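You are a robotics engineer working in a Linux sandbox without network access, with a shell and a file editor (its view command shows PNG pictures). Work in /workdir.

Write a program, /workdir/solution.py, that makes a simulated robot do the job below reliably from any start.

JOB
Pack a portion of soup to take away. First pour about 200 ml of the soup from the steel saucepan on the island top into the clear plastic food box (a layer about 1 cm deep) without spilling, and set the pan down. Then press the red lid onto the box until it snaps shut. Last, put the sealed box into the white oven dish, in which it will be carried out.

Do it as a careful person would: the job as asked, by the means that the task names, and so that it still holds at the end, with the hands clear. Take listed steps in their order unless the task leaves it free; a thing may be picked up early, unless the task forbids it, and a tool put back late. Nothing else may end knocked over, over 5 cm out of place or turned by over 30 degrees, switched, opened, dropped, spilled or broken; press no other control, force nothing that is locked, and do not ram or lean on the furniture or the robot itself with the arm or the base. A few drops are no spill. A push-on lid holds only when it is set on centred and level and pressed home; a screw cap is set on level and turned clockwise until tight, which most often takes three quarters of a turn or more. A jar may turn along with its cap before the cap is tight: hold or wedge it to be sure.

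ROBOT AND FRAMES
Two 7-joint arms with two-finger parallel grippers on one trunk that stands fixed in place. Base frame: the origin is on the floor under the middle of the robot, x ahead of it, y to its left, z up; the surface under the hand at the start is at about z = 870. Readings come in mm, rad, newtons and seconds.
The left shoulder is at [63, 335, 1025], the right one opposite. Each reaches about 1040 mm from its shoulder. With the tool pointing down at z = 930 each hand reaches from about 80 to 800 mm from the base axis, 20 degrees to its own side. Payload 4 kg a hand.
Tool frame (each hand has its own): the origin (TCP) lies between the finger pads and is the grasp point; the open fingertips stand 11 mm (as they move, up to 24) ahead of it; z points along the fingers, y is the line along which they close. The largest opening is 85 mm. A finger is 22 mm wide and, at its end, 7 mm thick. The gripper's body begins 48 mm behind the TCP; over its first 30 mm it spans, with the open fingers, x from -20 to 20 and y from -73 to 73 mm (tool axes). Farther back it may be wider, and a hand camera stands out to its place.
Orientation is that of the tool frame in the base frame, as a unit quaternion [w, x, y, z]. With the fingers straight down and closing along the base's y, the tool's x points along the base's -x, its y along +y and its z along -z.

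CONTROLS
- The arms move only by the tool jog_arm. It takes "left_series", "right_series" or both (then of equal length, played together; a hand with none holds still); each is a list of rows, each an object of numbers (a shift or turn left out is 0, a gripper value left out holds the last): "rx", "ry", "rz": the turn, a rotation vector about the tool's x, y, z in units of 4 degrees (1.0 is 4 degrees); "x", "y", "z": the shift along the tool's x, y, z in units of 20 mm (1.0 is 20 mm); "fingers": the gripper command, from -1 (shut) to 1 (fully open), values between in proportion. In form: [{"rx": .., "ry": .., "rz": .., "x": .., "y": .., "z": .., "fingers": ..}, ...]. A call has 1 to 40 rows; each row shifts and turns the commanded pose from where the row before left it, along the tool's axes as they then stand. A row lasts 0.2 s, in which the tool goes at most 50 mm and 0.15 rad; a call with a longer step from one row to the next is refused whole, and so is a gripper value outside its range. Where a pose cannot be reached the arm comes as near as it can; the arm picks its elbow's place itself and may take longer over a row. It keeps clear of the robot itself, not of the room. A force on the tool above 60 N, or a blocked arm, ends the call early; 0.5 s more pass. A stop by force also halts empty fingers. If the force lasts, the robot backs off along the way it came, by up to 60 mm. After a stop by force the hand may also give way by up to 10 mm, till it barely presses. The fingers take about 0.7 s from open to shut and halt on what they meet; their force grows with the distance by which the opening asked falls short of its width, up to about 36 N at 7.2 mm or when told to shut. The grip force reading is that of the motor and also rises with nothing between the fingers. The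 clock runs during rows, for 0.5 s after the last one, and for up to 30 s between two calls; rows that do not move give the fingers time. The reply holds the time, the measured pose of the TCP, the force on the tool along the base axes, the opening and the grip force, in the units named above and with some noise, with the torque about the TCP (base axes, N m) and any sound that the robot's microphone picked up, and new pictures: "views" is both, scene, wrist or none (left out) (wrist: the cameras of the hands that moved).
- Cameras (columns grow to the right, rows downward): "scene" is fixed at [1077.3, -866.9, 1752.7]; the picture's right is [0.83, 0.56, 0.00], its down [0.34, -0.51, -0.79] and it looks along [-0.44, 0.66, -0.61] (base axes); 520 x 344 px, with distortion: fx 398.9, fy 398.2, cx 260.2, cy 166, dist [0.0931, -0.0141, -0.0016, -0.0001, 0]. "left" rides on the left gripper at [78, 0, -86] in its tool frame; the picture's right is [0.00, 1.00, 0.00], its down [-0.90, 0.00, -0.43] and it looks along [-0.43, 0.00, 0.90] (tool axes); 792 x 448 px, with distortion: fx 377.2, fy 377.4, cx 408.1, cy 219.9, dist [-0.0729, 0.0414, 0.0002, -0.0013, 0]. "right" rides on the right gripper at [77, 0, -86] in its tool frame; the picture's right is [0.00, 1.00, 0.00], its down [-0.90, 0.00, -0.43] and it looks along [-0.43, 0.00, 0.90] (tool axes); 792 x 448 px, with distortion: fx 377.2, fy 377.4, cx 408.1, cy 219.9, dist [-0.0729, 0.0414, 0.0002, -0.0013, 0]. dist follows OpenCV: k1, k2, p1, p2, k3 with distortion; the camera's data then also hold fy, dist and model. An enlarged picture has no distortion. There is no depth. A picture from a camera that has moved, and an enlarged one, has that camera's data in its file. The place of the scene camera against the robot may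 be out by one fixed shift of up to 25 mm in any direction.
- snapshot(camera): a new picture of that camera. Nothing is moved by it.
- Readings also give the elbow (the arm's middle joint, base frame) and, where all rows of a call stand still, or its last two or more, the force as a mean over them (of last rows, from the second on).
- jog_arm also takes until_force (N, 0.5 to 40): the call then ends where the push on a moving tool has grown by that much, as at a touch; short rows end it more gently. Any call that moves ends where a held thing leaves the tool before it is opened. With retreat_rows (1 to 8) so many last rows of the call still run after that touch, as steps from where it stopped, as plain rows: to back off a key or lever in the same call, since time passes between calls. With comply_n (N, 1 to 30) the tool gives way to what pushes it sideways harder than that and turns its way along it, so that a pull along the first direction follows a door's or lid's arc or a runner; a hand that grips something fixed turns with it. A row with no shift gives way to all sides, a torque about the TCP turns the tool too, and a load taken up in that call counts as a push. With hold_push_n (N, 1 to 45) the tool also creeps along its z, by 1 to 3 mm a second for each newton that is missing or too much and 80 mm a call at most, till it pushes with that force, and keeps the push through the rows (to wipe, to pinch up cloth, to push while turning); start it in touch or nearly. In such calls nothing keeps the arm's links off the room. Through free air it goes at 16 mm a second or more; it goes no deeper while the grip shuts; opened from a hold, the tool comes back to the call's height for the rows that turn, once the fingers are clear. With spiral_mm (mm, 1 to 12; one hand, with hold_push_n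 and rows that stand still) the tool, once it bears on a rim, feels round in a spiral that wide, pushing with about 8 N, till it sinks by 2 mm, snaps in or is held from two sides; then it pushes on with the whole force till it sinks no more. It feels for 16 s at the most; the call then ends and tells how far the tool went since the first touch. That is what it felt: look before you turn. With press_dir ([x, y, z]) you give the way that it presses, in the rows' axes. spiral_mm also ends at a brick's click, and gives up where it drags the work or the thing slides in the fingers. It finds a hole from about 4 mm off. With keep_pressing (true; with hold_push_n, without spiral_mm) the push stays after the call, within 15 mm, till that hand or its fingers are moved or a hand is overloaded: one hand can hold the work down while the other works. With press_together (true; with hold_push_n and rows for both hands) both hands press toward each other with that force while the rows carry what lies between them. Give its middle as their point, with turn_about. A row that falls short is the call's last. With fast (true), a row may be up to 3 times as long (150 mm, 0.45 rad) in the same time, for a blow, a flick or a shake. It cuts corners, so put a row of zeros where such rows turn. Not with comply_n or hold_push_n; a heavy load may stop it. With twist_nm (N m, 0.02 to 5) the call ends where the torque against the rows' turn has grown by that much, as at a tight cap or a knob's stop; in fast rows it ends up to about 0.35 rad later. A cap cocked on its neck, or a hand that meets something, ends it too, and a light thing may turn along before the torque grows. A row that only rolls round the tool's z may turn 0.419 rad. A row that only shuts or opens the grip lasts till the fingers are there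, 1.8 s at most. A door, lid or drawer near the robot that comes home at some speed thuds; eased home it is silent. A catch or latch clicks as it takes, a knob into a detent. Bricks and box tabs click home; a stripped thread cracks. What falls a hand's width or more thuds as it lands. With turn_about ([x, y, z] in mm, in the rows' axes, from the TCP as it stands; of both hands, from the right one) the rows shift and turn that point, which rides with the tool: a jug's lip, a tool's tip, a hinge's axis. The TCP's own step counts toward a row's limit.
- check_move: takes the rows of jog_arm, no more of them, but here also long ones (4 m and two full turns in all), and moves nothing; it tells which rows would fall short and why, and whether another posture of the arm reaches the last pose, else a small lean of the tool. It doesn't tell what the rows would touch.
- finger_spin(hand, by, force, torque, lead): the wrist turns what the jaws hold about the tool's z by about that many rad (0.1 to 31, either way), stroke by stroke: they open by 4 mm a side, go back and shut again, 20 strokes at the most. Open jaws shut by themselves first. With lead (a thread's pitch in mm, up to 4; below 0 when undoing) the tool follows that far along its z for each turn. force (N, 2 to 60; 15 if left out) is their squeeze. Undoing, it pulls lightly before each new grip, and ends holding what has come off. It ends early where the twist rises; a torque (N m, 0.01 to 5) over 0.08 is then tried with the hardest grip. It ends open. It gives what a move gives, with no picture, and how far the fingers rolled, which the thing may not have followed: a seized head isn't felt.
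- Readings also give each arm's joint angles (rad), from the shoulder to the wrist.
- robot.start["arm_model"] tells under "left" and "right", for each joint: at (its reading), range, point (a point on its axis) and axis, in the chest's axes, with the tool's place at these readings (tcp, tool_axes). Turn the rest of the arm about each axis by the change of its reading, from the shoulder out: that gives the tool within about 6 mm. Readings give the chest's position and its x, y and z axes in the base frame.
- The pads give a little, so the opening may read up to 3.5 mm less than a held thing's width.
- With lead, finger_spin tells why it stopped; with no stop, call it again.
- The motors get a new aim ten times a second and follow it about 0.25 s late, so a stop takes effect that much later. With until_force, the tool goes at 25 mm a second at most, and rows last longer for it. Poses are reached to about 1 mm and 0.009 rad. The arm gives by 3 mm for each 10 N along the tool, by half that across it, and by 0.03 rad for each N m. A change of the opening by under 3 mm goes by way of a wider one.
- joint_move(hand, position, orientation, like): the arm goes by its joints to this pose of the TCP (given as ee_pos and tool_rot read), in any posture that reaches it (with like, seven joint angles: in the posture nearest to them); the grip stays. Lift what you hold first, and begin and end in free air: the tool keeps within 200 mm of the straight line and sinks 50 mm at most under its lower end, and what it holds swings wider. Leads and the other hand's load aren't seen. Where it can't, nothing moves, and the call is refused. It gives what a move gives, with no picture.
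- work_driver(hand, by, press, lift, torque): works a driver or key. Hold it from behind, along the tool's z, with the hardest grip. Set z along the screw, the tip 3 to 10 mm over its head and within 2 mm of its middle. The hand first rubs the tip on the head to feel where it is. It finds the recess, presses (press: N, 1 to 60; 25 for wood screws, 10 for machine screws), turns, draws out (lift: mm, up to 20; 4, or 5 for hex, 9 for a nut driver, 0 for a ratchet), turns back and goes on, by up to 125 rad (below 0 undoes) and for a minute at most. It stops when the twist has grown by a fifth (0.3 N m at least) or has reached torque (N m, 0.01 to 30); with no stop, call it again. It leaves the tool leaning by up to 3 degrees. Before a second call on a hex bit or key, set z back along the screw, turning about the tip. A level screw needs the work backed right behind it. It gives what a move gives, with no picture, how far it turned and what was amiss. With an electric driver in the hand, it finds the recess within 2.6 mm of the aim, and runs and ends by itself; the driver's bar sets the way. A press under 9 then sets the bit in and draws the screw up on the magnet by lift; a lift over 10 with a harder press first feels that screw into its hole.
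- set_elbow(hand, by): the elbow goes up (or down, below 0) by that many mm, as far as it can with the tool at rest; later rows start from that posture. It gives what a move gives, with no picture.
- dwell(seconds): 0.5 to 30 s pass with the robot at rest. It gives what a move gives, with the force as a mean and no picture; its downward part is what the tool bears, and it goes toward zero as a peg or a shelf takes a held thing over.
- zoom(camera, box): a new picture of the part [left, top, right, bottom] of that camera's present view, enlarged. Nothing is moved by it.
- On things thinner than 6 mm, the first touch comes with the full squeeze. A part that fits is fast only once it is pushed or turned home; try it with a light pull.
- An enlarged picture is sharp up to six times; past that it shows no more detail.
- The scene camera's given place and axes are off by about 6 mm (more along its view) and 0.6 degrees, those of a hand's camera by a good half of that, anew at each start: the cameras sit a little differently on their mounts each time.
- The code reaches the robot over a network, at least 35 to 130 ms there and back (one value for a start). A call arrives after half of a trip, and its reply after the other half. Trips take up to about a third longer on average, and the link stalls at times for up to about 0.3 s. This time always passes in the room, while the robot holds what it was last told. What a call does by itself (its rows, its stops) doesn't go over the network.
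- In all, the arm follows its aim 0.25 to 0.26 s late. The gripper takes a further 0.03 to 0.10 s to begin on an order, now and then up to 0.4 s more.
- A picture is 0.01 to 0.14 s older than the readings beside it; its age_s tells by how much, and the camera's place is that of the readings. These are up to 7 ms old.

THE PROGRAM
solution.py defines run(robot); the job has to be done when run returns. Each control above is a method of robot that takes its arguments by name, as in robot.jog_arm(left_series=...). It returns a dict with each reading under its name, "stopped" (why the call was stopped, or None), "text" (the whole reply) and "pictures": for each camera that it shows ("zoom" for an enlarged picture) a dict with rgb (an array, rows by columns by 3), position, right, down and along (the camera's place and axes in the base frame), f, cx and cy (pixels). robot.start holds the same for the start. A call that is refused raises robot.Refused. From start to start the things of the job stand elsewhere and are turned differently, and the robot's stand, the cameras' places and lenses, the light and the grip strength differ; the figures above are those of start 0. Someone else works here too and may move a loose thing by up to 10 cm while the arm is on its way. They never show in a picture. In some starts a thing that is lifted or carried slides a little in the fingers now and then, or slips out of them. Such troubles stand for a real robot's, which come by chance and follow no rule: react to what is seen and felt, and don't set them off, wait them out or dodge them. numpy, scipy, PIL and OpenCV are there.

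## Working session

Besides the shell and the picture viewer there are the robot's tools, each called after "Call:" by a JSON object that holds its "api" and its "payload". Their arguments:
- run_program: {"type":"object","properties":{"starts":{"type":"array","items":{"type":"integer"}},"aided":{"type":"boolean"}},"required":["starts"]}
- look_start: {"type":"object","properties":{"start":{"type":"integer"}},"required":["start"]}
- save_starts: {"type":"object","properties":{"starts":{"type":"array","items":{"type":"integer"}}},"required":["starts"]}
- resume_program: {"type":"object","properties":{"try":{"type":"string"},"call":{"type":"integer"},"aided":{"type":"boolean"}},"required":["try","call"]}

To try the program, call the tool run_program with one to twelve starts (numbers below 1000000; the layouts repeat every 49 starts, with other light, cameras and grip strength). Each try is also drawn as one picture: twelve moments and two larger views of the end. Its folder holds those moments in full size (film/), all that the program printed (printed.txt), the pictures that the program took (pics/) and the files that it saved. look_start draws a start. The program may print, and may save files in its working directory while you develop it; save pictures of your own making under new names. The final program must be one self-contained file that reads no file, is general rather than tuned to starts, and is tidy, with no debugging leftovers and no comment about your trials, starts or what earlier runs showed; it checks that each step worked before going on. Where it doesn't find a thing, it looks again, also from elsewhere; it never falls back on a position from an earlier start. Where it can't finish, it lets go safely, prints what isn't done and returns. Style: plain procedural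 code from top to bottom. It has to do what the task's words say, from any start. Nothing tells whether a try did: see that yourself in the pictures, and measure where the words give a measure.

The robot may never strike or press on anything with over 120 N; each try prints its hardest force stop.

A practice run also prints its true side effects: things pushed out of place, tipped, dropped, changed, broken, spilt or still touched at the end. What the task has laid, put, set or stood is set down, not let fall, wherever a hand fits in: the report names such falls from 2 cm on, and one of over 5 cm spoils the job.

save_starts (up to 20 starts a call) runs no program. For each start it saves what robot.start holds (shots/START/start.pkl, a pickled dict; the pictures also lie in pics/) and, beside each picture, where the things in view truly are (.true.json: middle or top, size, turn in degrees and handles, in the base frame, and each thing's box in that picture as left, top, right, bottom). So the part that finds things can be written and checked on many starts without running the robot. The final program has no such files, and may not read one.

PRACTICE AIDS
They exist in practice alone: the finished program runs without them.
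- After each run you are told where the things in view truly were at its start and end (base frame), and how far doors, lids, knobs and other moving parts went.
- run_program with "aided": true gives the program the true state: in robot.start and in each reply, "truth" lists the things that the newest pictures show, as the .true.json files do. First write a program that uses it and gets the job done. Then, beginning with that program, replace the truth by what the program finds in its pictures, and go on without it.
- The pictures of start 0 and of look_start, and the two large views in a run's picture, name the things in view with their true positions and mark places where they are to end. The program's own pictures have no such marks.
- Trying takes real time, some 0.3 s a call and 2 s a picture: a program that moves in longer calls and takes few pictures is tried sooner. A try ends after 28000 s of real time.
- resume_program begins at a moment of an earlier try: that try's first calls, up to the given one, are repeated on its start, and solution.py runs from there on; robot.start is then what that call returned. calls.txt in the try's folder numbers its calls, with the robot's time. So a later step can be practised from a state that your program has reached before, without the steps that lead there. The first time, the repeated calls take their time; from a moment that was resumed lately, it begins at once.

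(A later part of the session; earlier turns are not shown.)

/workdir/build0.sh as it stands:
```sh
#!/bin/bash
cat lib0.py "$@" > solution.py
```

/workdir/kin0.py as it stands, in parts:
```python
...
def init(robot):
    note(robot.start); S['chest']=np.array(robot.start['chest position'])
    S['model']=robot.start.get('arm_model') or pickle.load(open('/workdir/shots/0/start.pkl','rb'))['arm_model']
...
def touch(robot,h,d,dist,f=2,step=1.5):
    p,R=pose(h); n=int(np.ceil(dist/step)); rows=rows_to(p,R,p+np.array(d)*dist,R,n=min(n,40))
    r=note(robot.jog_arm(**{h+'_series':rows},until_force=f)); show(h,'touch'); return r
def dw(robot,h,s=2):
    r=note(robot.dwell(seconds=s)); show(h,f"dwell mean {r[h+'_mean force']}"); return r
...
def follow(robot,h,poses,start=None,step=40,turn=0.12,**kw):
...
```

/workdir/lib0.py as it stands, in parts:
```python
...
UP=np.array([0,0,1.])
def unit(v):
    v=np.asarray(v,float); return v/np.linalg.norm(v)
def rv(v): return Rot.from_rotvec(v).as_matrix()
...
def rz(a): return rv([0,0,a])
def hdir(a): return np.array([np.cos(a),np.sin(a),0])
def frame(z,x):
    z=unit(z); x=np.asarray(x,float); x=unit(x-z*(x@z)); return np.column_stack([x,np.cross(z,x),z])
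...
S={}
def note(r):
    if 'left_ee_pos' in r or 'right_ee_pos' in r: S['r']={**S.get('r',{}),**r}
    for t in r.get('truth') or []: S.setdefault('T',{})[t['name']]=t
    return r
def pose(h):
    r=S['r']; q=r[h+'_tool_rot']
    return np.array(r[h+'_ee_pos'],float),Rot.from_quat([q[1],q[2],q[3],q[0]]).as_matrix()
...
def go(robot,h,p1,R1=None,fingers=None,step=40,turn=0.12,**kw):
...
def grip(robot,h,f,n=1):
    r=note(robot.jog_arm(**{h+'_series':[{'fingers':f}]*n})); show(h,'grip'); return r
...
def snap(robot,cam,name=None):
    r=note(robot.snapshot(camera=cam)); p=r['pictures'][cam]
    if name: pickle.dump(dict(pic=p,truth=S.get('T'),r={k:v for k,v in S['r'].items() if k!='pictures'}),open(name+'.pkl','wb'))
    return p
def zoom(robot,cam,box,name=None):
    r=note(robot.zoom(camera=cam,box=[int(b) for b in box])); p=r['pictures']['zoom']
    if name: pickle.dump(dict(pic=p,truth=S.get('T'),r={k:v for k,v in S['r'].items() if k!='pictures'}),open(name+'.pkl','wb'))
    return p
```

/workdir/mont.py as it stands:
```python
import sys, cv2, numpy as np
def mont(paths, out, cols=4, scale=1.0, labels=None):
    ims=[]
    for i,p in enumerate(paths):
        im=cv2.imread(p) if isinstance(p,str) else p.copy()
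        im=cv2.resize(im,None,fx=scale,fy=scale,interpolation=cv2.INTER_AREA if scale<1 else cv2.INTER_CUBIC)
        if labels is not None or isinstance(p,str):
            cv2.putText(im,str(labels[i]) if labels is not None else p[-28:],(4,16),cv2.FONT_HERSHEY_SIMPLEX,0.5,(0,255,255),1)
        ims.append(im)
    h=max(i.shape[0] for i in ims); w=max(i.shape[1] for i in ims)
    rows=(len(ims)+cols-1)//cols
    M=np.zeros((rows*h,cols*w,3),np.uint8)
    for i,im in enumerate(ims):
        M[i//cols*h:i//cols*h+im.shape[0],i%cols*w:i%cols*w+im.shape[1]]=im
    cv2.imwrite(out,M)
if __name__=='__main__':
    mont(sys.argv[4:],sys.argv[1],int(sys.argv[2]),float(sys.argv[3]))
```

View /workdir/view/a.png

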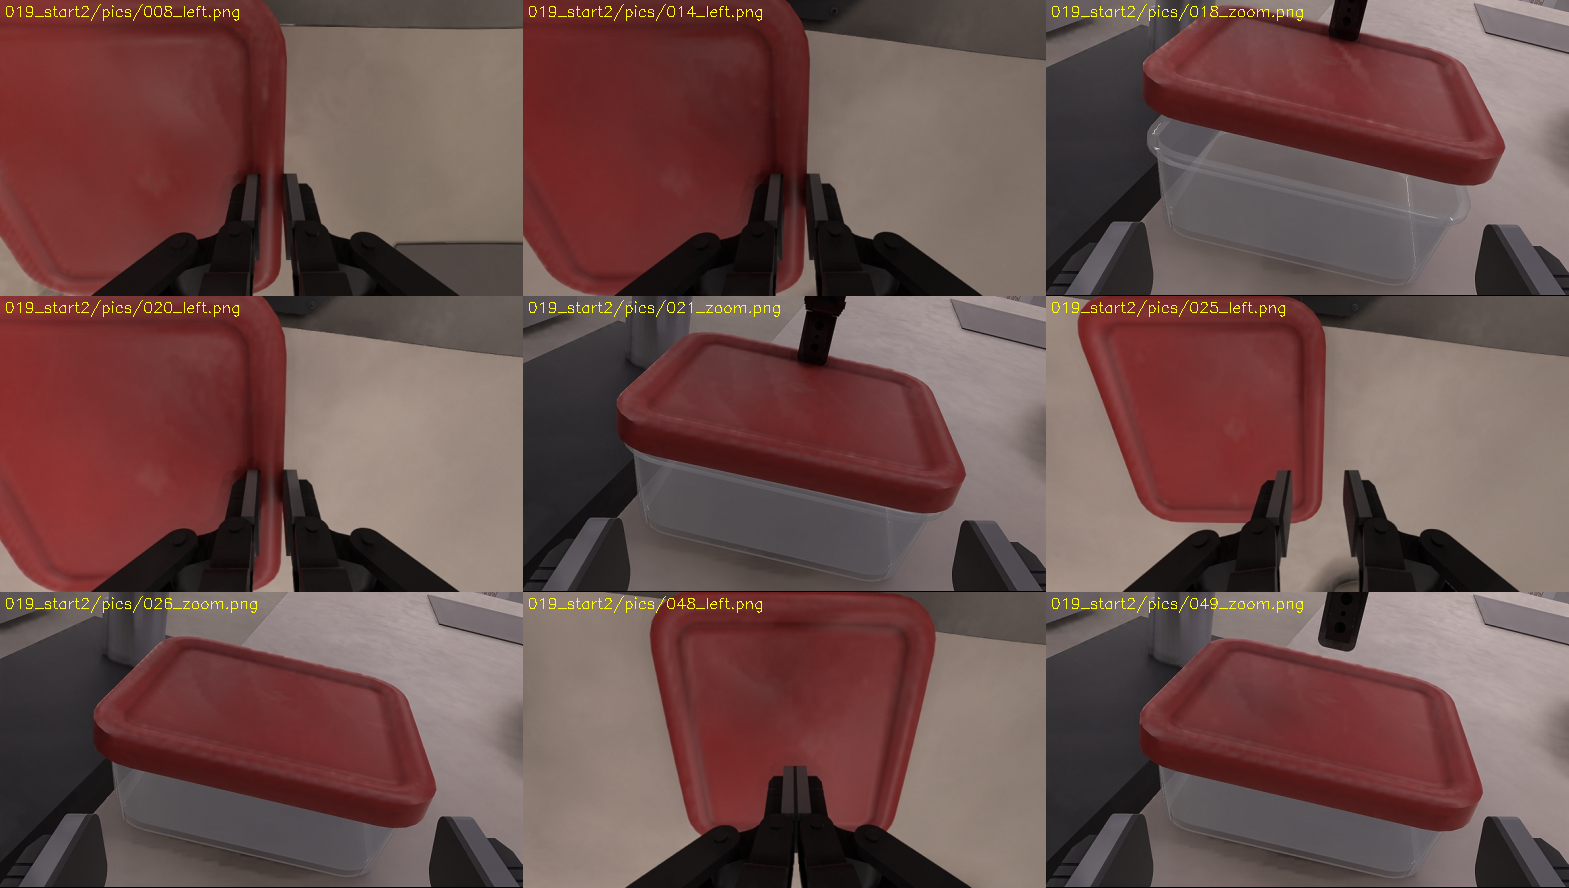

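```bash
cd /workdir; cat runs/019_start2/calls.txt | cut -c1-110 | sed -n 20,50p; cat > e11.py <<'EOF'
def info(robot,cam='scene'):
    snap(robot,cam)
    print('   T',*[(n,S['T'][n]['centre'],S['T'][n]['yaw'],S['T'][n]['tilt'],S['T'][n]['foot_top_z']) for n in ('lid','food box')])
def extra(r):
    return [l for l in r['text'].split('\n') if not l.startswith(('left_','right_','chest','time','left j','right j','stops','hardest'))]
def run(robot):
    init(robot); info(robot); T=S['T']
    box=np.array(T['food box']['centre']); p,R=pose('left'); n=R[:,1]
    def lift():
        go(robot,'left',[box[0],box[1],990]+76*n,R,fingers=-0.35); touch(robot,'left',[0,0,-1],40); grip(robot,'left',-1)
        p,_=pose('left'); r=go(robot,'left',p+[0,0,40],step=8); info(robot,'left'); print(extra(r)); 
        zoom(robot,'right',[208,107,608,333])
        go(robot,'left',p+[0,0,2],R,step=8); grip(robot,'left',-0.35); go(robot,'left',p+[0,0,40],R); info(robot,'left')
    grip(robot,'left',-1)
    go(robot,'left',[box[0],box[1],870+61+40]); touch(robot,'left',[0,0,-1],40,f=3)
    for k in range(9):
        r=note(robot.jog_arm(left_series=[{'z':0.15},{}])); print(k,r['left_ee_pos'],r['left_contact_force'],extra(r))
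        if r['left_contact_force'][2]>48 or r['stopped']: break
    r=note(robot.jog_arm(left_series=[{'z':-1},{'z':-1}]))
    note(robot.jog_arm(left_series=[{}])); info(robot,'left')
    lift()
EOF
./build0.sh kin0.py e11.py
```

```text
20 27.9 s snapshot
21 28.0 s zoom
22 29.2 s jog_arm
23 30.3 s jog_arm
24 34.3 s jog_arm
25 35.3 s jog_arm
26 36.2 s jog_arm
27 37.2 s jog_arm
28 38.2 s jog_arm
29 39.1 s jog_arm
30 40.1 s jog_arm
31 41.0 s jog_arm
32 42.0 s jog_arm
33 43.0 s jog_arm
34 43.9 s jog_arm
35 44.9 s jog_arm
36 45.9 s jog_arm
37 46.8 s jog_arm
38 47.8 s jog_arm
39 48.7 s jog_arm
40 48.8 s snapshot
41 48.8 s zoom
```

Call:
{"api": "resume_program", "payload": {"try": "019_start2", "call": 22, "aided": true}}

```text
start 2: the program ran to its end; ended at 58 s after 26 calls; force stops 0; side effects: none; picture: runs/020_start2/film.png
truly, at the start (base frame, mm): saucepan middle [397.0, -564.0, 919.0], turned 178.0 degrees; food box middle [353.0, -113.0, 900.0], turned -174.0 degrees; oven dish middle [750.0, 97.0, 900.0], turned -11.0 degrees; lid middle [340.0, 270.0, 883.0], turned 180.0 degrees
truly, at the end (base frame, mm): saucepan middle [394.0, -559.0, 919.0], turned 177.0 degrees; food box middle [354.0, -113.0, 900.0], turned -174.0 degrees; oven dish middle [750.0, 97.0, 900.0], turned -11.0 degrees; lid middle [354.0, -113.0, 929.0], turned -174.0 degrees
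   T ('lid', [353.0, -113.0, 931.0], -174.0, 0, [922.0, 939.0]) ('food box', [353.0, -113.0, 900.0], -174.0, 0, [870.0, 931.0])
grip t=31.3 left p=[ 347.9  -37.1 1027. ] z=[-0. -0. -1.] x=[-0.99 -0.1   0.  ] F=[-0.4, 0.0, -0.8] M=[-0.04, 0.02, 0.0] w=0.1 g=14.9 stop=None
go err=1.3,0.4 t=32.4 left p=[ 352.3 -112.1  970.4] z=[-0.  0. -1.] x=[-0.99 -0.1   0.  ] F=[-0.4, 0.0, -0.6] M=[-0.01, 0.0, -0.02] w=0.1 g=14.4 stop=None
touch t=35.1 left p=[ 352.2 -112.4  958.9] z=[-0. -0. -1.] x=[-0.99 -0.1   0.  ] F=[-0.7, 0.3, -0.2] M=[0.0, 0.02, -0.01] w=0.1 g=9.8 stop=stopped in row 10 (left hand):
0 [352.3, -112.5, 958.7] [-1.3, 1.2, 5.7] []
1 [352.4, -112.4, 958.5] [-3.3, 1.6, 10.6] []
2 [352.4, -112.5, 957.3] [-3.5, 1.2, 13.1] ['heard: snap']
3 [352.5, -112.6, 957.2] [-3.8, 3.5, 19.3] []
4 [352.6, -112.7, 957.2] [-4.7, 4.8, 23.8] []
5 [352.7, -112.8, 957.1] [-5.6, 5.6, 29.3] []
6 [352.8, -112.9, 957.0] [-5.4, 6.6, 34.3] []
7 [353.3, -112.6, 957.0] [-5.8, 4.9, 38.9] []
8 [353.5, -112.7, 956.9] [-6.6, 5.5, 40.3] []
   T ('lid', [354.0, -114.0, 929.0], -174.0, 0, [921.0, 938.0]) ('food box', [354.0, -114.0, 900.0], -174.0, 0, [870.0, 931.0])
go err=0.7,0.4 t=46.5 left p=[344.5 -37.8 989.8] z=[-0.   -0.01 -1.  ] x=[-0.99 -0.1   0.  ] F=[0.3, 0.1, 0.4] M=[0.0, 0.02, 0.02] w=28.0 g=0.1 stop=None
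touch t=51.8 left p=[345.1 -37.5 957.3] z=[-0. -0. -1.] x=[-0.99 -0.1   0.  ] F=[-0.2, 0.2, 0.2] M=[0.0, -0.02, 0.01] w=28.0 g=0.1 stop=stopped in row 24 (left hand):
grip t=53.2 left p=[344.7 -37.9 958.3] z=[-0. -0. -1.] x=[-0.99 -0.1   0.  ] F=[0.2, -1.1, 1.2] M=[-0.07, 0.04, 0.01] w=12.1 g=20.3 stop=None
go err=0.8,0.3 t=54.7 left p=[344.8 -37.8 997.5] z=[-0.  0. -1.] x=[-0.99 -0.1   0.  ] F=[0.7, -0.4, -2.0] M=[0.11, 0.02, 0.0] w=12.1 g=20.2 stop=None
   T ('lid', [354.0, -113.0, 968.0], -174.0, 1, [958.0, 977.0]) ('food box', [354.0, -113.0, 939.0], -174.0, 1, [907.0, 970.0])
[]
go err=0.9,0.3 t=56.4 left p=[345.1 -37.5 959.6] z=[ 0.   -0.01 -1.  ] x=[-0.99 -0.1   0.  ] F=[-0.8, 0.2, -2.9] M=[0.2, 0.01, -0.01] w=12.1 g=20.2 stop=None
grip t=57.4 left p=[345.1 -37.6 960.1] z=[ 0.   -0.01 -1.  ] x=[-0.99 -0.1   0.  ] F=[0.5, 0.0, 0.3] M=[0.0, -0.03, -0.04] w=27.0 g=0.1 stop=None
go err=0.7,0.4 t=58.3 left p=[344.8 -37.7 999. ] z=[ 0.   -0.01 -1.  ] x=[-0.99 -0.1   0.  ] F=[0.1, 0.1, 0.9] M=[-0.02, 0.02, -0.02] w=27.0 g=0.1 stop=None
   T ('lid', [354.0, -113.0, 929.0], -174.0, 0, [921.0, 938.0]) ('food box', [354.0, -113.0, 900.0], -174.0, 0, [870.0, 931.0])
```

```bash
cd /workdir
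ls runs/016_start2/pics runs/014_start0/pics runs/017_start9/pics | grep png | tr '\n' ' '; python3 mont.py view/a.png 2 0.7 $(ls runs/016_start2/pics/*right.png | sed -n '2p;5p') $(ls runs/017_start9/pics/*right.png | sed -n '2p;4p')
```

```text
000_left.png 000_right.png 000_scene.png 002_scene.png 009_right.png 012_right.png 015_right.png 017_right.png 019_right.png 022_right.png 023_zoom.png 026_right.png 032_scene.png 039_right.png 041_right.png 044_right.png 046_right.png 048_right.png 051_right.png 052_zoom.png 055_right.png 061_scene.png 068_right.png 070_right.png 073_right.png 075_right.png 077_right.png 080_right.png 081_zoom.png 084_right.png 090_scene.png 097_right.png 099_right.png 102_right.png 104_right.png 106_right.png 108_right.png 110_zoom.png 112_right.png 000_left.png 000_right.png 000_scene.png 002_scene.png 010_right.png 012_right.png 014_right.png 017_right.png 019_right.png 021_right.png 025_right.png 031_scene.png 038_right.png 041_right.png 043_right.png 046_right.png 048_right.png 051_right.png 054_right.png 060_scene.png 066_right.png 069_right.png 071_right.png 074_right.png 076_right.png 078_right.png 081_right.png 000_left.png 000_right.png 000_scene.png 002_scene.png 010_right.png 012_right.png 015_right.png 017_right.png 020_right.png 022_right.png 025_right.png 027_right.png 034_scene.png 041_right.png 043_right.png 047_right.png 049_right.png 052_right.png 054_right.png 057_right.png 059_right.png 
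```

View /workdir/view/a.png

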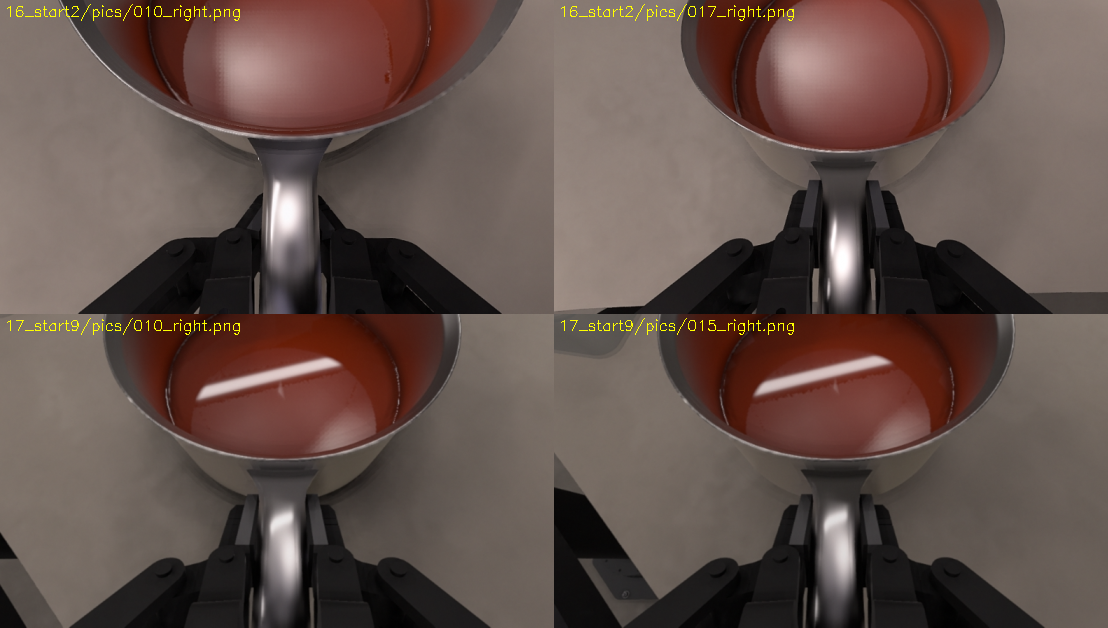

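```bash
cd /workdir; cat > e12.py <<'EOF'
import io,contextlib
def st(robot):
    snap(robot,'left'); l=S['T']['lid']; b=S['T']['food box']
    return np.array(l['centre']),np.array(b['centre']),l,b
def run(robot):
    init(robot); T=S['T']; out=[]
    with contextlib.redirect_stdout(open('log.txt','w')):
      go(robot,'right',[300,-560,1200])
      for dx,dy,da in [(3,0,0),(0,3,0),(0,-3,0),(5,0,0),(0,5,0),(0,-5,0),(0,0,3),(3,3,2),(7,0,0),(0,7,0),(0,0,6),(5,5,0)]:
        lid=np.array(T['lid']['centre']); ly=np.radians(T['lid']['yaw']+180); a=hdir(ly); n=np.cross(UP,a)
        a3=unit(a+UP*np.tan(np.radians(4 if lid[2]<900 else 0)))
        R=frame(-np.cross(a3,n),-a3); g=lid+76*n
        go(robot,'left',g+[0,0,60],R,fingers=-0.35); go(robot,'left',g+[0,0,42],R); touch(robot,'left',[0,0,-1],30); grip(robot,'left',-1)
        p,R=pose('left'); go(robot,'left',[p[0],p[1],1010],step=15); dw(robot,'left',0.5); lid,box,l,b=st(robot)
        p,R=pose('left'); off=R.T@(lid-p); by=np.radians(b['yaw']+180)
        R1=frame(-UP,-hdir(by+np.radians(da)))
        c=np.array([box[0],box[1],870+61+22.])+dx*hdir(by)+dy*np.cross(UP,hdir(by)); go(robot,'left',c-R1@off+[0,0,20],R1); dw(robot,'left',0.5); go(robot,'left',c-R1@off,R1); dw(robot,'left',0.5)
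        s=f'{dx,dy,da}'
        def rec(tag):
            lid,box,l,b=st(robot); return f" {tag} {(lid-box)[:2].astype(int)} z{lid[2]:.0f} t{l['tilt']} y{l['yaw']-b['yaw']:.0f}"
        s+=rec('hover'); touch(robot,'left',[0,0,-1],30,f=2); s+=rec('touch'); grip(robot,'left',-0.35); go(robot,'left',pose('left')[0]+[0,0,30]); s+=rec('free')
        out.append(s)
    print('\n'.join(out))
EOF
./build0.sh kin0.py e12.py
```

```text
(no output)
```

Call:
{"api": "run_program", "payload": {"starts": [2], "aided": true}}

```text
start 2: the program ran to its end; ended at 249 s after 205 calls; force stops 0; side effects: none; picture: runs/021_start2/film.png
truly, at the start (base frame, mm): saucepan middle [397.0, -564.0, 919.0], turned 178.0 degrees; food box middle [353.0, -113.0, 900.0], turned -174.0 degrees; oven dish middle [750.0, 97.0, 900.0], turned -11.0 degrees; lid middle [340.0, 270.0, 883.0], turned 180.0 degrees
truly, at the end (base frame, mm): saucepan middle [397.0, -564.0, 919.0], turned 178.0 degrees; food box middle [353.0, -114.0, 900.0], turned -175.0 degrees; oven dish middle [750.0, 97.0, 900.0], turned -11.0 degrees; lid middle [343.0, 3.0, 913.0], turned -175.0 degrees
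(3, 0, 0) hover [4 0] z953 t1 y0 touch [4 1] z939 t1 y0 free [4 1] z935 t4 y0
(0, 3, 0) hover [0 4] z954 t4 y0 touch [1 4] z939 t5 y0 free [1 4] z939 t6 y0
(0, -3, 0) hover [ 0 16] z934 t5 y0 touch [ 0 16] z934 t5 y0 free [ 0 16] z934 t5 y0
(5, 0, 0) hover [-2 28] z934 t6 y0 touch [-2 28] z934 t6 y0 free [-2 28] z934 t6 y0
(0, 5, 0) hover [-3 32] z934 t6 y0 touch [-3 32] z934 t6 y0 free [-3 32] z934 t6 y0
(0, -5, 0) hover [-3 36] z933 t6 y0 touch [-3 36] z933 t6 y0 free [-3 36] z933 t6 y0
(0, 0, 3) hover [-5 57] z932 t8 y-1 touch [-5 57] z932 t8 y-1 free [-5 57] z932 t8 y-1
(3, 3, 2) hover [-6 74] z930 t10 y-1 touch [-6 74] z930 t10 y-1 free [-6 74] z930 t10 y-1
(7, 0, 0) hover [-10 117] z913 t25 y0 touch [-10 117] z913 t25 y0 free [-10 117] z913 t25 y0
(0, 7, 0) hover [-10 117] z913 t25 y0 touch [-10 117] z913 t25 y0 free [-10 117] z913 t25 y0
(0, 0, 6) hover [-10 117] z913 t25 y0 touch [-10 117] z913 t25 y0 free [-10 117] z913 t25 y0
(5, 5, 0) hover [-10 117] z913 t25 y0 touch [-10 117] z913 t25 y0 free [-10 117] z913 t25 y0
```

```bash
cd /workdir; cat > e13.py <<'EOF'
import io,contextlib
def st(robot):
    snap(robot,'left'); l=S['T']['lid']; b=S['T']['food box']
    return np.array(l['centre']),np.array(b['centre']),l,b
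def run(robot):
    init(robot); T=S['T']; out=[]
    with contextlib.redirect_stdout(open('log.txt','w')):
        go(robot,'right',[300,-560,1200])
        dx,dy,da={522:(2,0,0),355:(4,0,0),353:(0,4,0),520:(4,4,0),351:(0,0,3),438:(-7,0,0),496:(-4,-5,2),400:(0,-2.5,0)}[int(T['food box']['centre'][0])]
        lid=np.array(T['lid']['centre']); ly=np.radians(T['lid']['yaw']+180); a=hdir(ly); n=np.cross(UP,a)
        a3=unit(a+UP*np.tan(np.radians(4 if lid[2]<900 else 0)))
        R=frame(-np.cross(a3,n),-a3); g=lid+76*n
        go(robot,'left',g+[0,0,60],R,fingers=-0.35); go(robot,'left',g+[0,0,42],R); touch(robot,'left',[0,0,-1],30); grip(robot,'left',-1)
        p,R=pose('left'); go(robot,'left',[p[0],p[1],1010],step=15); dw(robot,'left',0.5); lid,box,l,b=st(robot)
        p,R=pose('left'); off=R.T@(lid-p); by=np.radians((b['yaw']+90)%180-90)
        R1=frame(-UP,-hdir(by+np.radians(da)))
        c=np.array([box[0],box[1],870+61+22.])+dx*hdir(by)+dy*np.cross(UP,hdir(by)); go(robot,'left',c-R1@off+[0,0,20],R1); dw(robot,'left',0.5); go(robot,'left',c-R1@off,R1); dw(robot,'left',0.5)
        s=f'{dx,dy,da}'
        def rec(tag):
            lid,box,l,b=st(robot); return f" {tag} {((lid-box)@rz(by))[:2].round()} z{lid[2]:.0f} t{l['tilt']} y{(l['yaw']-b['yaw']+90)%180-90:.0f} box{box[:2]}"
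        touch(robot,'left',[0,0,-1],30,f=2); s+=rec('touch'); grip(robot,'left',-0.35); go(robot,'left',pose('left')[0]+[0,0,30]); s+=rec('free')
        go(robot,'left',[box[0],box[1],975],fingers=-1); touch(robot,'left',[0,0,-1],30,f=2); s+=f" tcp {pose('left')[0][2]}"
        r=note(robot.jog_arm(left_series=[{}]*3,hold_push_n=20,spiral_mm=10))
        s+=rec('spiral')+f" tcp {pose('left')[0][2]} "+str([l for l in r['text'].split('\n') if not l.startswith(('left_','right_','chest','time','left j','right j','stops','hardest'))])+str([k for k in r if not k.startswith(('left','right'))])*(dx==2)
        go(robot,'left',pose('left')[0]+[0,0,50])
        out.append(s)
    print('\n'.join(out))
EOF
./build0.sh kin0.py e13.py
```

```text
(no output)
```

Call:
{"api": "run_program", "payload": {"starts": [0,1,2,3,4,5,6,7], "aided": true}}

```text
start 0: the program ran to its end; ended at 53 s after 22 calls; force stops 0; side effects: none; picture: runs/022_start0/film.png
truly, at the start (base frame, mm): saucepan middle [480.0, -446.0, 919.0], turned -134.0 degrees; food box middle [522.0, -12.0, 900.0], turned -88.0 degrees; oven dish middle [909.0, 31.0, 900.0], turned -129.0 degrees; lid middle [390.0, 270.0, 883.0], turned 180.0 degrees
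truly, at the end (base frame, mm): saucepan middle [480.0, -446.0, 919.0], turned -134.0 degrees; food box middle [576.0, -44.0, 900.0], turned -87.0 degrees; oven dish middle [909.0, 31.0, 900.0], turned -129.0 degrees; lid middle [391.0, 273.0, 883.0], turned -178.0 degrees
(2, 0, 0) touch [-289. -121.] z883 t4 y-90 box[522. -12.] free [-289. -121.] z883 t4 y-90 box[522. -12.] tcp 945.9 spiral [-323. -175.] z883 t4 y89 box[577. -44.] tcp 910.4 ['the left tool went since the first touch: [5.0, -3.0, -0.1]']['stopped', 'text', 'time', 'the left tool went since the first touch', 'chest position', 'chest axes', 'truth', 'pictures']

start 1: the program ran to its end; ended at 47 s after 22 calls; force stops 0; side effects: none; picture: runs/022_start1/film.png
truly, at the start (base frame, mm): saucepan middle [504.0, -523.0, 919.0], turned -65.0 degrees; food box middle [355.0, -144.0, 900.0], turned 74.0 degrees; oven dish middle [843.0, -1.0, 900.0], turned -54.0 degrees; lid middle [340.0, 220.0, 883.0], turned 180.0 degrees
truly, at the end (base frame, mm): saucepan middle [504.0, -523.0, 919.0], turned -65.0 degrees; food box middle [346.0, -156.0, 900.0], turned 73.0 degrees; oven dish middle [843.0, -1.0, 900.0], turned -54.0 degrees; lid middle [350.0, -140.0, 934.0], turned -107.0 degrees
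(4, 0, 0) touch [ 3. -0.] z939 t0 y0 box[ 355. -144.] free [ 3. -0.] z935 t4 y0 box[ 355. -144.] tcp 964.1 spiral [16.  1.] z934 t4 y0 box[ 346. -157.] tcp 963.3 ['the left tool went since the first touch: [-6.3, 0.5, -0.6]']

start 2: the program ran to its end; ended at 47 s after 22 calls; force stops 0; side effects: none; picture: runs/022_start2/film.png
truly, at the start (base frame, mm): saucepan middle [397.0, -564.0, 919.0], turned 178.0 degrees; food box middle [353.0, -113.0, 900.0], turned -174.0 degrees; oven dish middle [750.0, 97.0, 900.0], turned -11.0 degrees; lid middle [340.0, 270.0, 883.0], turned 180.0 degrees
truly, at the end (base frame, mm): saucepan middle [397.0, -564.0, 919.0], turned 178.0 degrees; food box middle [360.0, -129.0, 900.0], turned -174.0 degrees; oven dish middle [750.0, 97.0, 900.0], turned -11.0 degrees; lid middle [358.0, -110.0, 934.0], turned -174.0 degrees
(0, 4, 0) touch [1. 5.] z939 t1 y0 box[ 353. -113.] free [1. 5.] z935 t5 y0 box[ 353. -113.] tcp 963.7 spiral [ 0. 20.] z934 t5 y0 box[ 360. -129.] tcp 962.8 ['the left tool went since the first touch: [5.7, -1.4, -0.5]']

start 3: the program ran to its end; ended at 49 s after 22 calls; force stops 0; side effects: none; picture: runs/022_start3/film.png
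truly, at the start (base frame, mm): saucepan middle [490.0, -285.0, 919.0], turned 90.0 degrees; food box middle [520.0, 41.0, 900.0], turned -71.0 degrees; oven dish middle [984.0, 112.0, 900.0], turned 162.0 degrees; lid middle [440.0, 270.0, 883.0], turned 180.0 degrees
truly, at the end (base frame, mm): saucepan middle [490.0, -285.0, 919.0], turned 90.0 degrees; food box middle [521.0, 31.0, 900.0], turned -71.0 degrees; oven dish middle [984.0, 112.0, 900.0], turned 162.0 degrees; lid middle [500.0, 60.0, 937.0], turned 117.0 degrees
(4, 4, 0) touch [-26.  -5.] z944 t1 y10 box[520.  41.] free [-25.  -5.] z939 t0 y10 box[520.  41.] tcp 967.6 spiral [-30.  -8.] z939 t0 y10 box[521.  31.] tcp 967.3 ['the left tool went since the first touch: [-1.8, -6.4, -0.1]']

start 4: the program ran to its end; ended at 44 s after 22 calls; force stops 0; side effects: none; picture: runs/022_start4/film.png
truly, at the start (base frame, mm): saucepan middle [612.0, -237.0, 919.0], turned 94.0 degrees; food box middle [351.0, -111.0, 900.0], turned -100.0 degrees; oven dish middle [821.0, 216.0, 900.0], turned 65.0 degrees; lid middle [340.0, 270.0, 883.0], turned 180.0 degrees
truly, at the end (base frame, mm): saucepan middle [612.0, -237.0, 919.0], turned 94.0 degrees; food box middle [366.0, -114.0, 900.0], turned -100.0 degrees; oven dish middle [821.0, 216.0, 900.0], turned 65.0 degrees; lid middle [348.0, -110.0, 934.0], turned -100.0 degrees
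(0, 0, 3) touch [-0.  1.] z949 t0 y3 box[ 351. -111.] free [1. 2.] z939 t0 y3 box[ 351. -111.] tcp 967.4 spiral [ 1. 18.] z934 t5 y0 box[ 366. -114.] tcp 962.8 ['the left tool went since the first touch: [2.5, 4.7, -4.5]']

start 5: the program ran to its end; ended at 37 s after 22 calls; force stops 0; side effects: none; picture: runs/022_start5/film.png
truly, at the start (base frame, mm): saucepan middle [516.0, -492.0, 919.0], turned -66.0 degrees; food box middle [438.0, -155.0, 900.0], turned 74.0 degrees; oven dish middle [894.0, 33.0, 900.0], turned 29.0 degrees; lid middle [390.0, 320.0, 883.0], turned 180.0 degrees
truly, at the end (base frame, mm): saucepan middle [516.0, -492.0, 919.0], turned -66.0 degrees; food box middle [441.0, -154.0, 900.0], turned 74.0 degrees; oven dish middle [894.0, 33.0, 900.0], turned 29.0 degrees; lid middle [436.0, -166.0, 934.0], turned -106.0 degrees
(-7, 0, 0) touch [-6.  0.] z951 t1 y1 box[ 438. -155.] free [-8.  2.] z941 t7 y1 box[ 438. -155.] tcp 971.2 spiral [-13.   1.] z934 t4 y0 box[ 441. -154.] tcp 963.3 ['the left tool went since the first touch: [-2.6, -6.2, -7.5]', 'stopped in row 3 (left hand): it sank and bears again, or is held from two sides; the commanded pose is now the measured one']

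start 6: the program ran to its end; ended at 45 s after 22 calls; force stops 0; side effects: none; picture: runs/022_start6/film.png
truly, at the start (base frame, mm): saucepan middle [505.0, -433.0, 919.0], turned 26.0 degrees; food box middle [496.0, 39.0, 900.0], turned -23.0 degrees; oven dish middle [849.0, 142.0, 900.0], turned -6.0 degrees; lid middle [390.0, 270.0, 883.0], turned 180.0 degrees
truly, at the end (base frame, mm): saucepan middle [505.0, -433.0, 919.0], turned 26.0 degrees; food box middle [499.0, 30.0, 900.0], turned -23.0 degrees; oven dish middle [849.0, 142.0, 900.0], turned -6.0 degrees; lid middle [490.0, 30.0, 941.0], turned 161.0 degrees
(-4, -5, 2) touch [-3. -6.] z950 t1 y2 box[496.  39.] free [ -5. -10.] z942 t8 y1 box[496.  39.] tcp 973.4 spiral [-8. -4.] z940 t7 y4 box[499.  30.] tcp 970.7 ['the left tool went since the first touch: [0.1, -1.0, -2.2]']

start 7: the program ran to its end; ended at 50 s after 22 calls; force stops 0; side effects: none; picture: runs/022_start7/film.png
truly, at the start (base frame, mm): saucepan middle [573.0, -510.0, 919.0], turned 7.0 degrees; food box middle [400.0, 78.0, 900.0], turned -110.0 degrees; oven dish middle [599.0, -164.0, 900.0], turned 178.0 degrees; lid middle [390.0, 320.0, 883.0], turned 180.0 degrees
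truly, at the end (base frame, mm): saucepan middle [573.0, -510.0, 919.0], turned 7.0 degrees; food box middle [388.0, 81.0, 900.0], turned -111.0 degrees; oven dish middle [599.0, -164.0, 900.0], turned 178.0 degrees; lid middle [405.0, 74.0, 934.0], turned -111.0 degrees
(0, -2.5, 0) touch [-0. -2.] z940 t1 y0 box[400.  78.] free [-1. -1.] z935 t4 y0 box[400.  78.] tcp 963.7 spiral [ -2. -19.] z934 t5 y0 box[388.  81.] tcp 962.5 ['the left tool went since the first touch: [3.8, -4.3, -0.7]']
```

```bash
cd /workdir; cat > e14.py <<'EOF'
import io,contextlib
def st(robot):
    snap(robot,'left'); l=S['T']['lid']; b=S['T']['food box']
    return np.array(l['centre']),np.array(b['centre']),l,b
def run(robot):
    init(robot); T=S['T']; out=[]
    with contextlib.redirect_stdout(open('log.txt','w')):
      go(robot,'right',[300,-560,1200])
      for dx,dy,dz,da in [(0,0,0,0),(4,0,0,0),(0,4,0,0),(-4,-4,0,0),(0,0,0,3),(0,0,0,-3),(3,-3,2,2),(-3,3,-3,-2),(0,0,4,0),(0,0,0,5),(0,0,0,-5)]:
        lid=np.array(T['lid']['centre']); ly=np.radians(T['lid']['yaw']+180); a=hdir(ly); n=np.cross(UP,a)
        a3=unit(a+UP*np.tan(np.radians(4 if lid[2]<900 else 0)))
        R=frame(-np.cross(a3,n),-a3); g=lid+76*n
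        go(robot,'left',g+[0,0,60],R,fingers=-0.35); go(robot,'left',g+[0,0,36],R); touch(robot,'left',[0,0,-1],30); grip(robot,'left',-1)
        p,R=pose('left'); go(robot,'left',[p[0],p[1],1010],step=15); dw(robot,'left',0.5); lid,box,l,b=st(robot)
        p,R=pose('left'); off=R.T@(lid-p); by=np.radians((b['yaw']+90)%180-90)
        B=rz(by+np.radians(da)); Q=frame(-UP,[-1,0,0]); K=np.array([82,-72,0.]); seat=np.array([box[0],box[1],930.5])+B@[dx,dy,dz]
        def at(out,up,tilt):
            L=rv(np.radians(tilt)*np.array([1.05,0.95,0])); c=seat+B@(K-L@K+[out,-out,up]); R=B@L@Q
            return c-R@off,R
        s=f'{dx,dy,dz,da}'
        def rec(tag):
            lid,box,l,b=st(robot); return f" {tag} {((lid-box)@rz(by))[:2].round()} z{lid[2]:.0f} t{l['tilt']} y{(l['yaw']-b['yaw']+90)%180-90:.0f}"
        go(robot,'left',*at(7,50,4.5)); go(robot,'left',*at(7,15,4.5)); dw(robot,'left',0.5)
        follow(robot,'left',[at(7,1,4.5),at(-7,1,4.5)],step=3); s+=rec('hook')
        follow(robot,'left',[at(-7-k,1,4.5-k*0.75) for k in range(1,7)]+[at(-13,0,0)],start=at(-7,1,4.5),step=3); s+=rec('level')+f" F{S['r']['left_contact_force'][2]}"
        touch(robot,'left',[0,0,-1],12,f=3); s+=rec('touch')+f" tcp{pose('left')[0][2]}"; grip(robot,'left',-0.35); go(robot,'left',pose('left')[0]+[0,0,30]); s+=rec('free')
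        out.append(s)
        if T['lid']['centre'][2]>932: break
    print('\n'.join(out))
EOF
./build0.sh kin0.py e14.py
```

```text
(no output)
```

Call:
{"api": "run_program", "payload": {"starts": [2], "aided": true}}

```text
start 2: the program ran to its end; ended at 254 s after 214 calls; force stops 3, the hardest at 64 N; side effects: food box/cap on the floor; food box was dropped, not set down; food box/cap was dropped, not set down; picture: runs/023_start2/film.png
truly, at the start (base frame, mm): saucepan middle [397.0, -564.0, 919.0], turned 178.0 degrees; food box middle [353.0, -113.0, 900.0], turned -174.0 degrees; oven dish middle [750.0, 97.0, 900.0], turned -11.0 degrees; lid middle [340.0, 270.0, 883.0], turned 180.0 degrees
truly, at the end (base frame, mm): saucepan middle [397.0, -564.0, 919.0], turned 178.0 degrees; oven dish middle [750.0, 97.0, 900.0], turned -11.0 degrees
truly, parts that move: island upper wide drawer slides from 0 (shut) to 430 (open) mm: 0 at the start, 0 to 0 on the way, 0 at the end
(0, 0, 0, 0) hook [ 1. -1.] z943 t7 y0 level [-1.  0.] z931 t0 y0 F0.1 touch [-0. -1.] z931 t0 y0 tcp959.5 free [-0. -1.] z931 t0 y0
(4, 0, 0, 0) hook [ 1. -0.] z944 t6 y0 level [0. 0.] z931 t0 y0 F-0.1 touch [0. 0.] z931 t0 y0 tcp959.3 free [-0. -1.] z931 t0 y0
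(0, 4, 0, 0) hook [-0. -1.] z943 t7 y0 level [0. 0.] z931 t0 y0 F0.8 touch [0. 0.] z931 t0 y0 tcp959.3 free [-0. -1.] z931 t0 y0
(-4, -4, 0, 0) hook [ 2. -3.] z942 t8 y0 level [-0. -1.] z932 t1 y0 F-0.1 touch [0. 0.] z931 t0 y0 tcp959.8 free [0. 0.] z931 t0 y0
(0, 0, 0, 3) hook [ 3. -3.] z942 t8 y0 level [-0. -1.] z931 t1 y0 F-0.8 touch [0. 0.] z931 t0 y0 tcp959.6 free [0. 0.] z931 t0 y0
(0, 0, 0, -3) hook [ 2. -4.] z942 t8 y0 level [0. 0.] z931 t1 y0 F-0.2 touch [-1.  0.] z931 t1 y0 tcp959.5 free [-25.   3.] z830 t57 y0
(3, -3, 2, 2) hook [-27.  -7.] z838 t67 y0 level [-27.  -7.] z838 t67 y0 F0.4 touch [-27.  -7.] z838 t67 y0 tcp973.2 free [-27.  -7.] z838 t67 y0
(-3, 3, -3, -2) hook [ -6. -27.] z837 t66 y0 level [ -6. -27.] z837 t66 y0 F-0.3 touch [ -6. -27.] z837 t66 y0 tcp1080.1 free [ -6. -27.] z837 t66 y0
(0, 0, 4, 0) hook [ -1. -32.] z800 t41 y0 level [ -1. -32.] z800 t41 y0 F0.3 touch [ -1. -32.] z800 t41 y0 tcp1134.5 free [ -1. -32.] z800 t41 y0
(0, 0, 0, 5) hook [-294.  344.] z791 t32 y-8 level [-294.  344.] z791 t32 y-8 F0.0 touch [-294.  344.] z791 t32 y-8 tcp1066.9 free [-294.  344.] z791 t32 y-8
(0, 0, 0, -5) hook [-294.  344.] z791 t32 y-8 level [-294.  344.] z791 t32 y-8 F0.3 touch [-294.  344.] z791 t32 y-8 tcp1065.4 free [-294.  344.] z791 t32 y-8
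```

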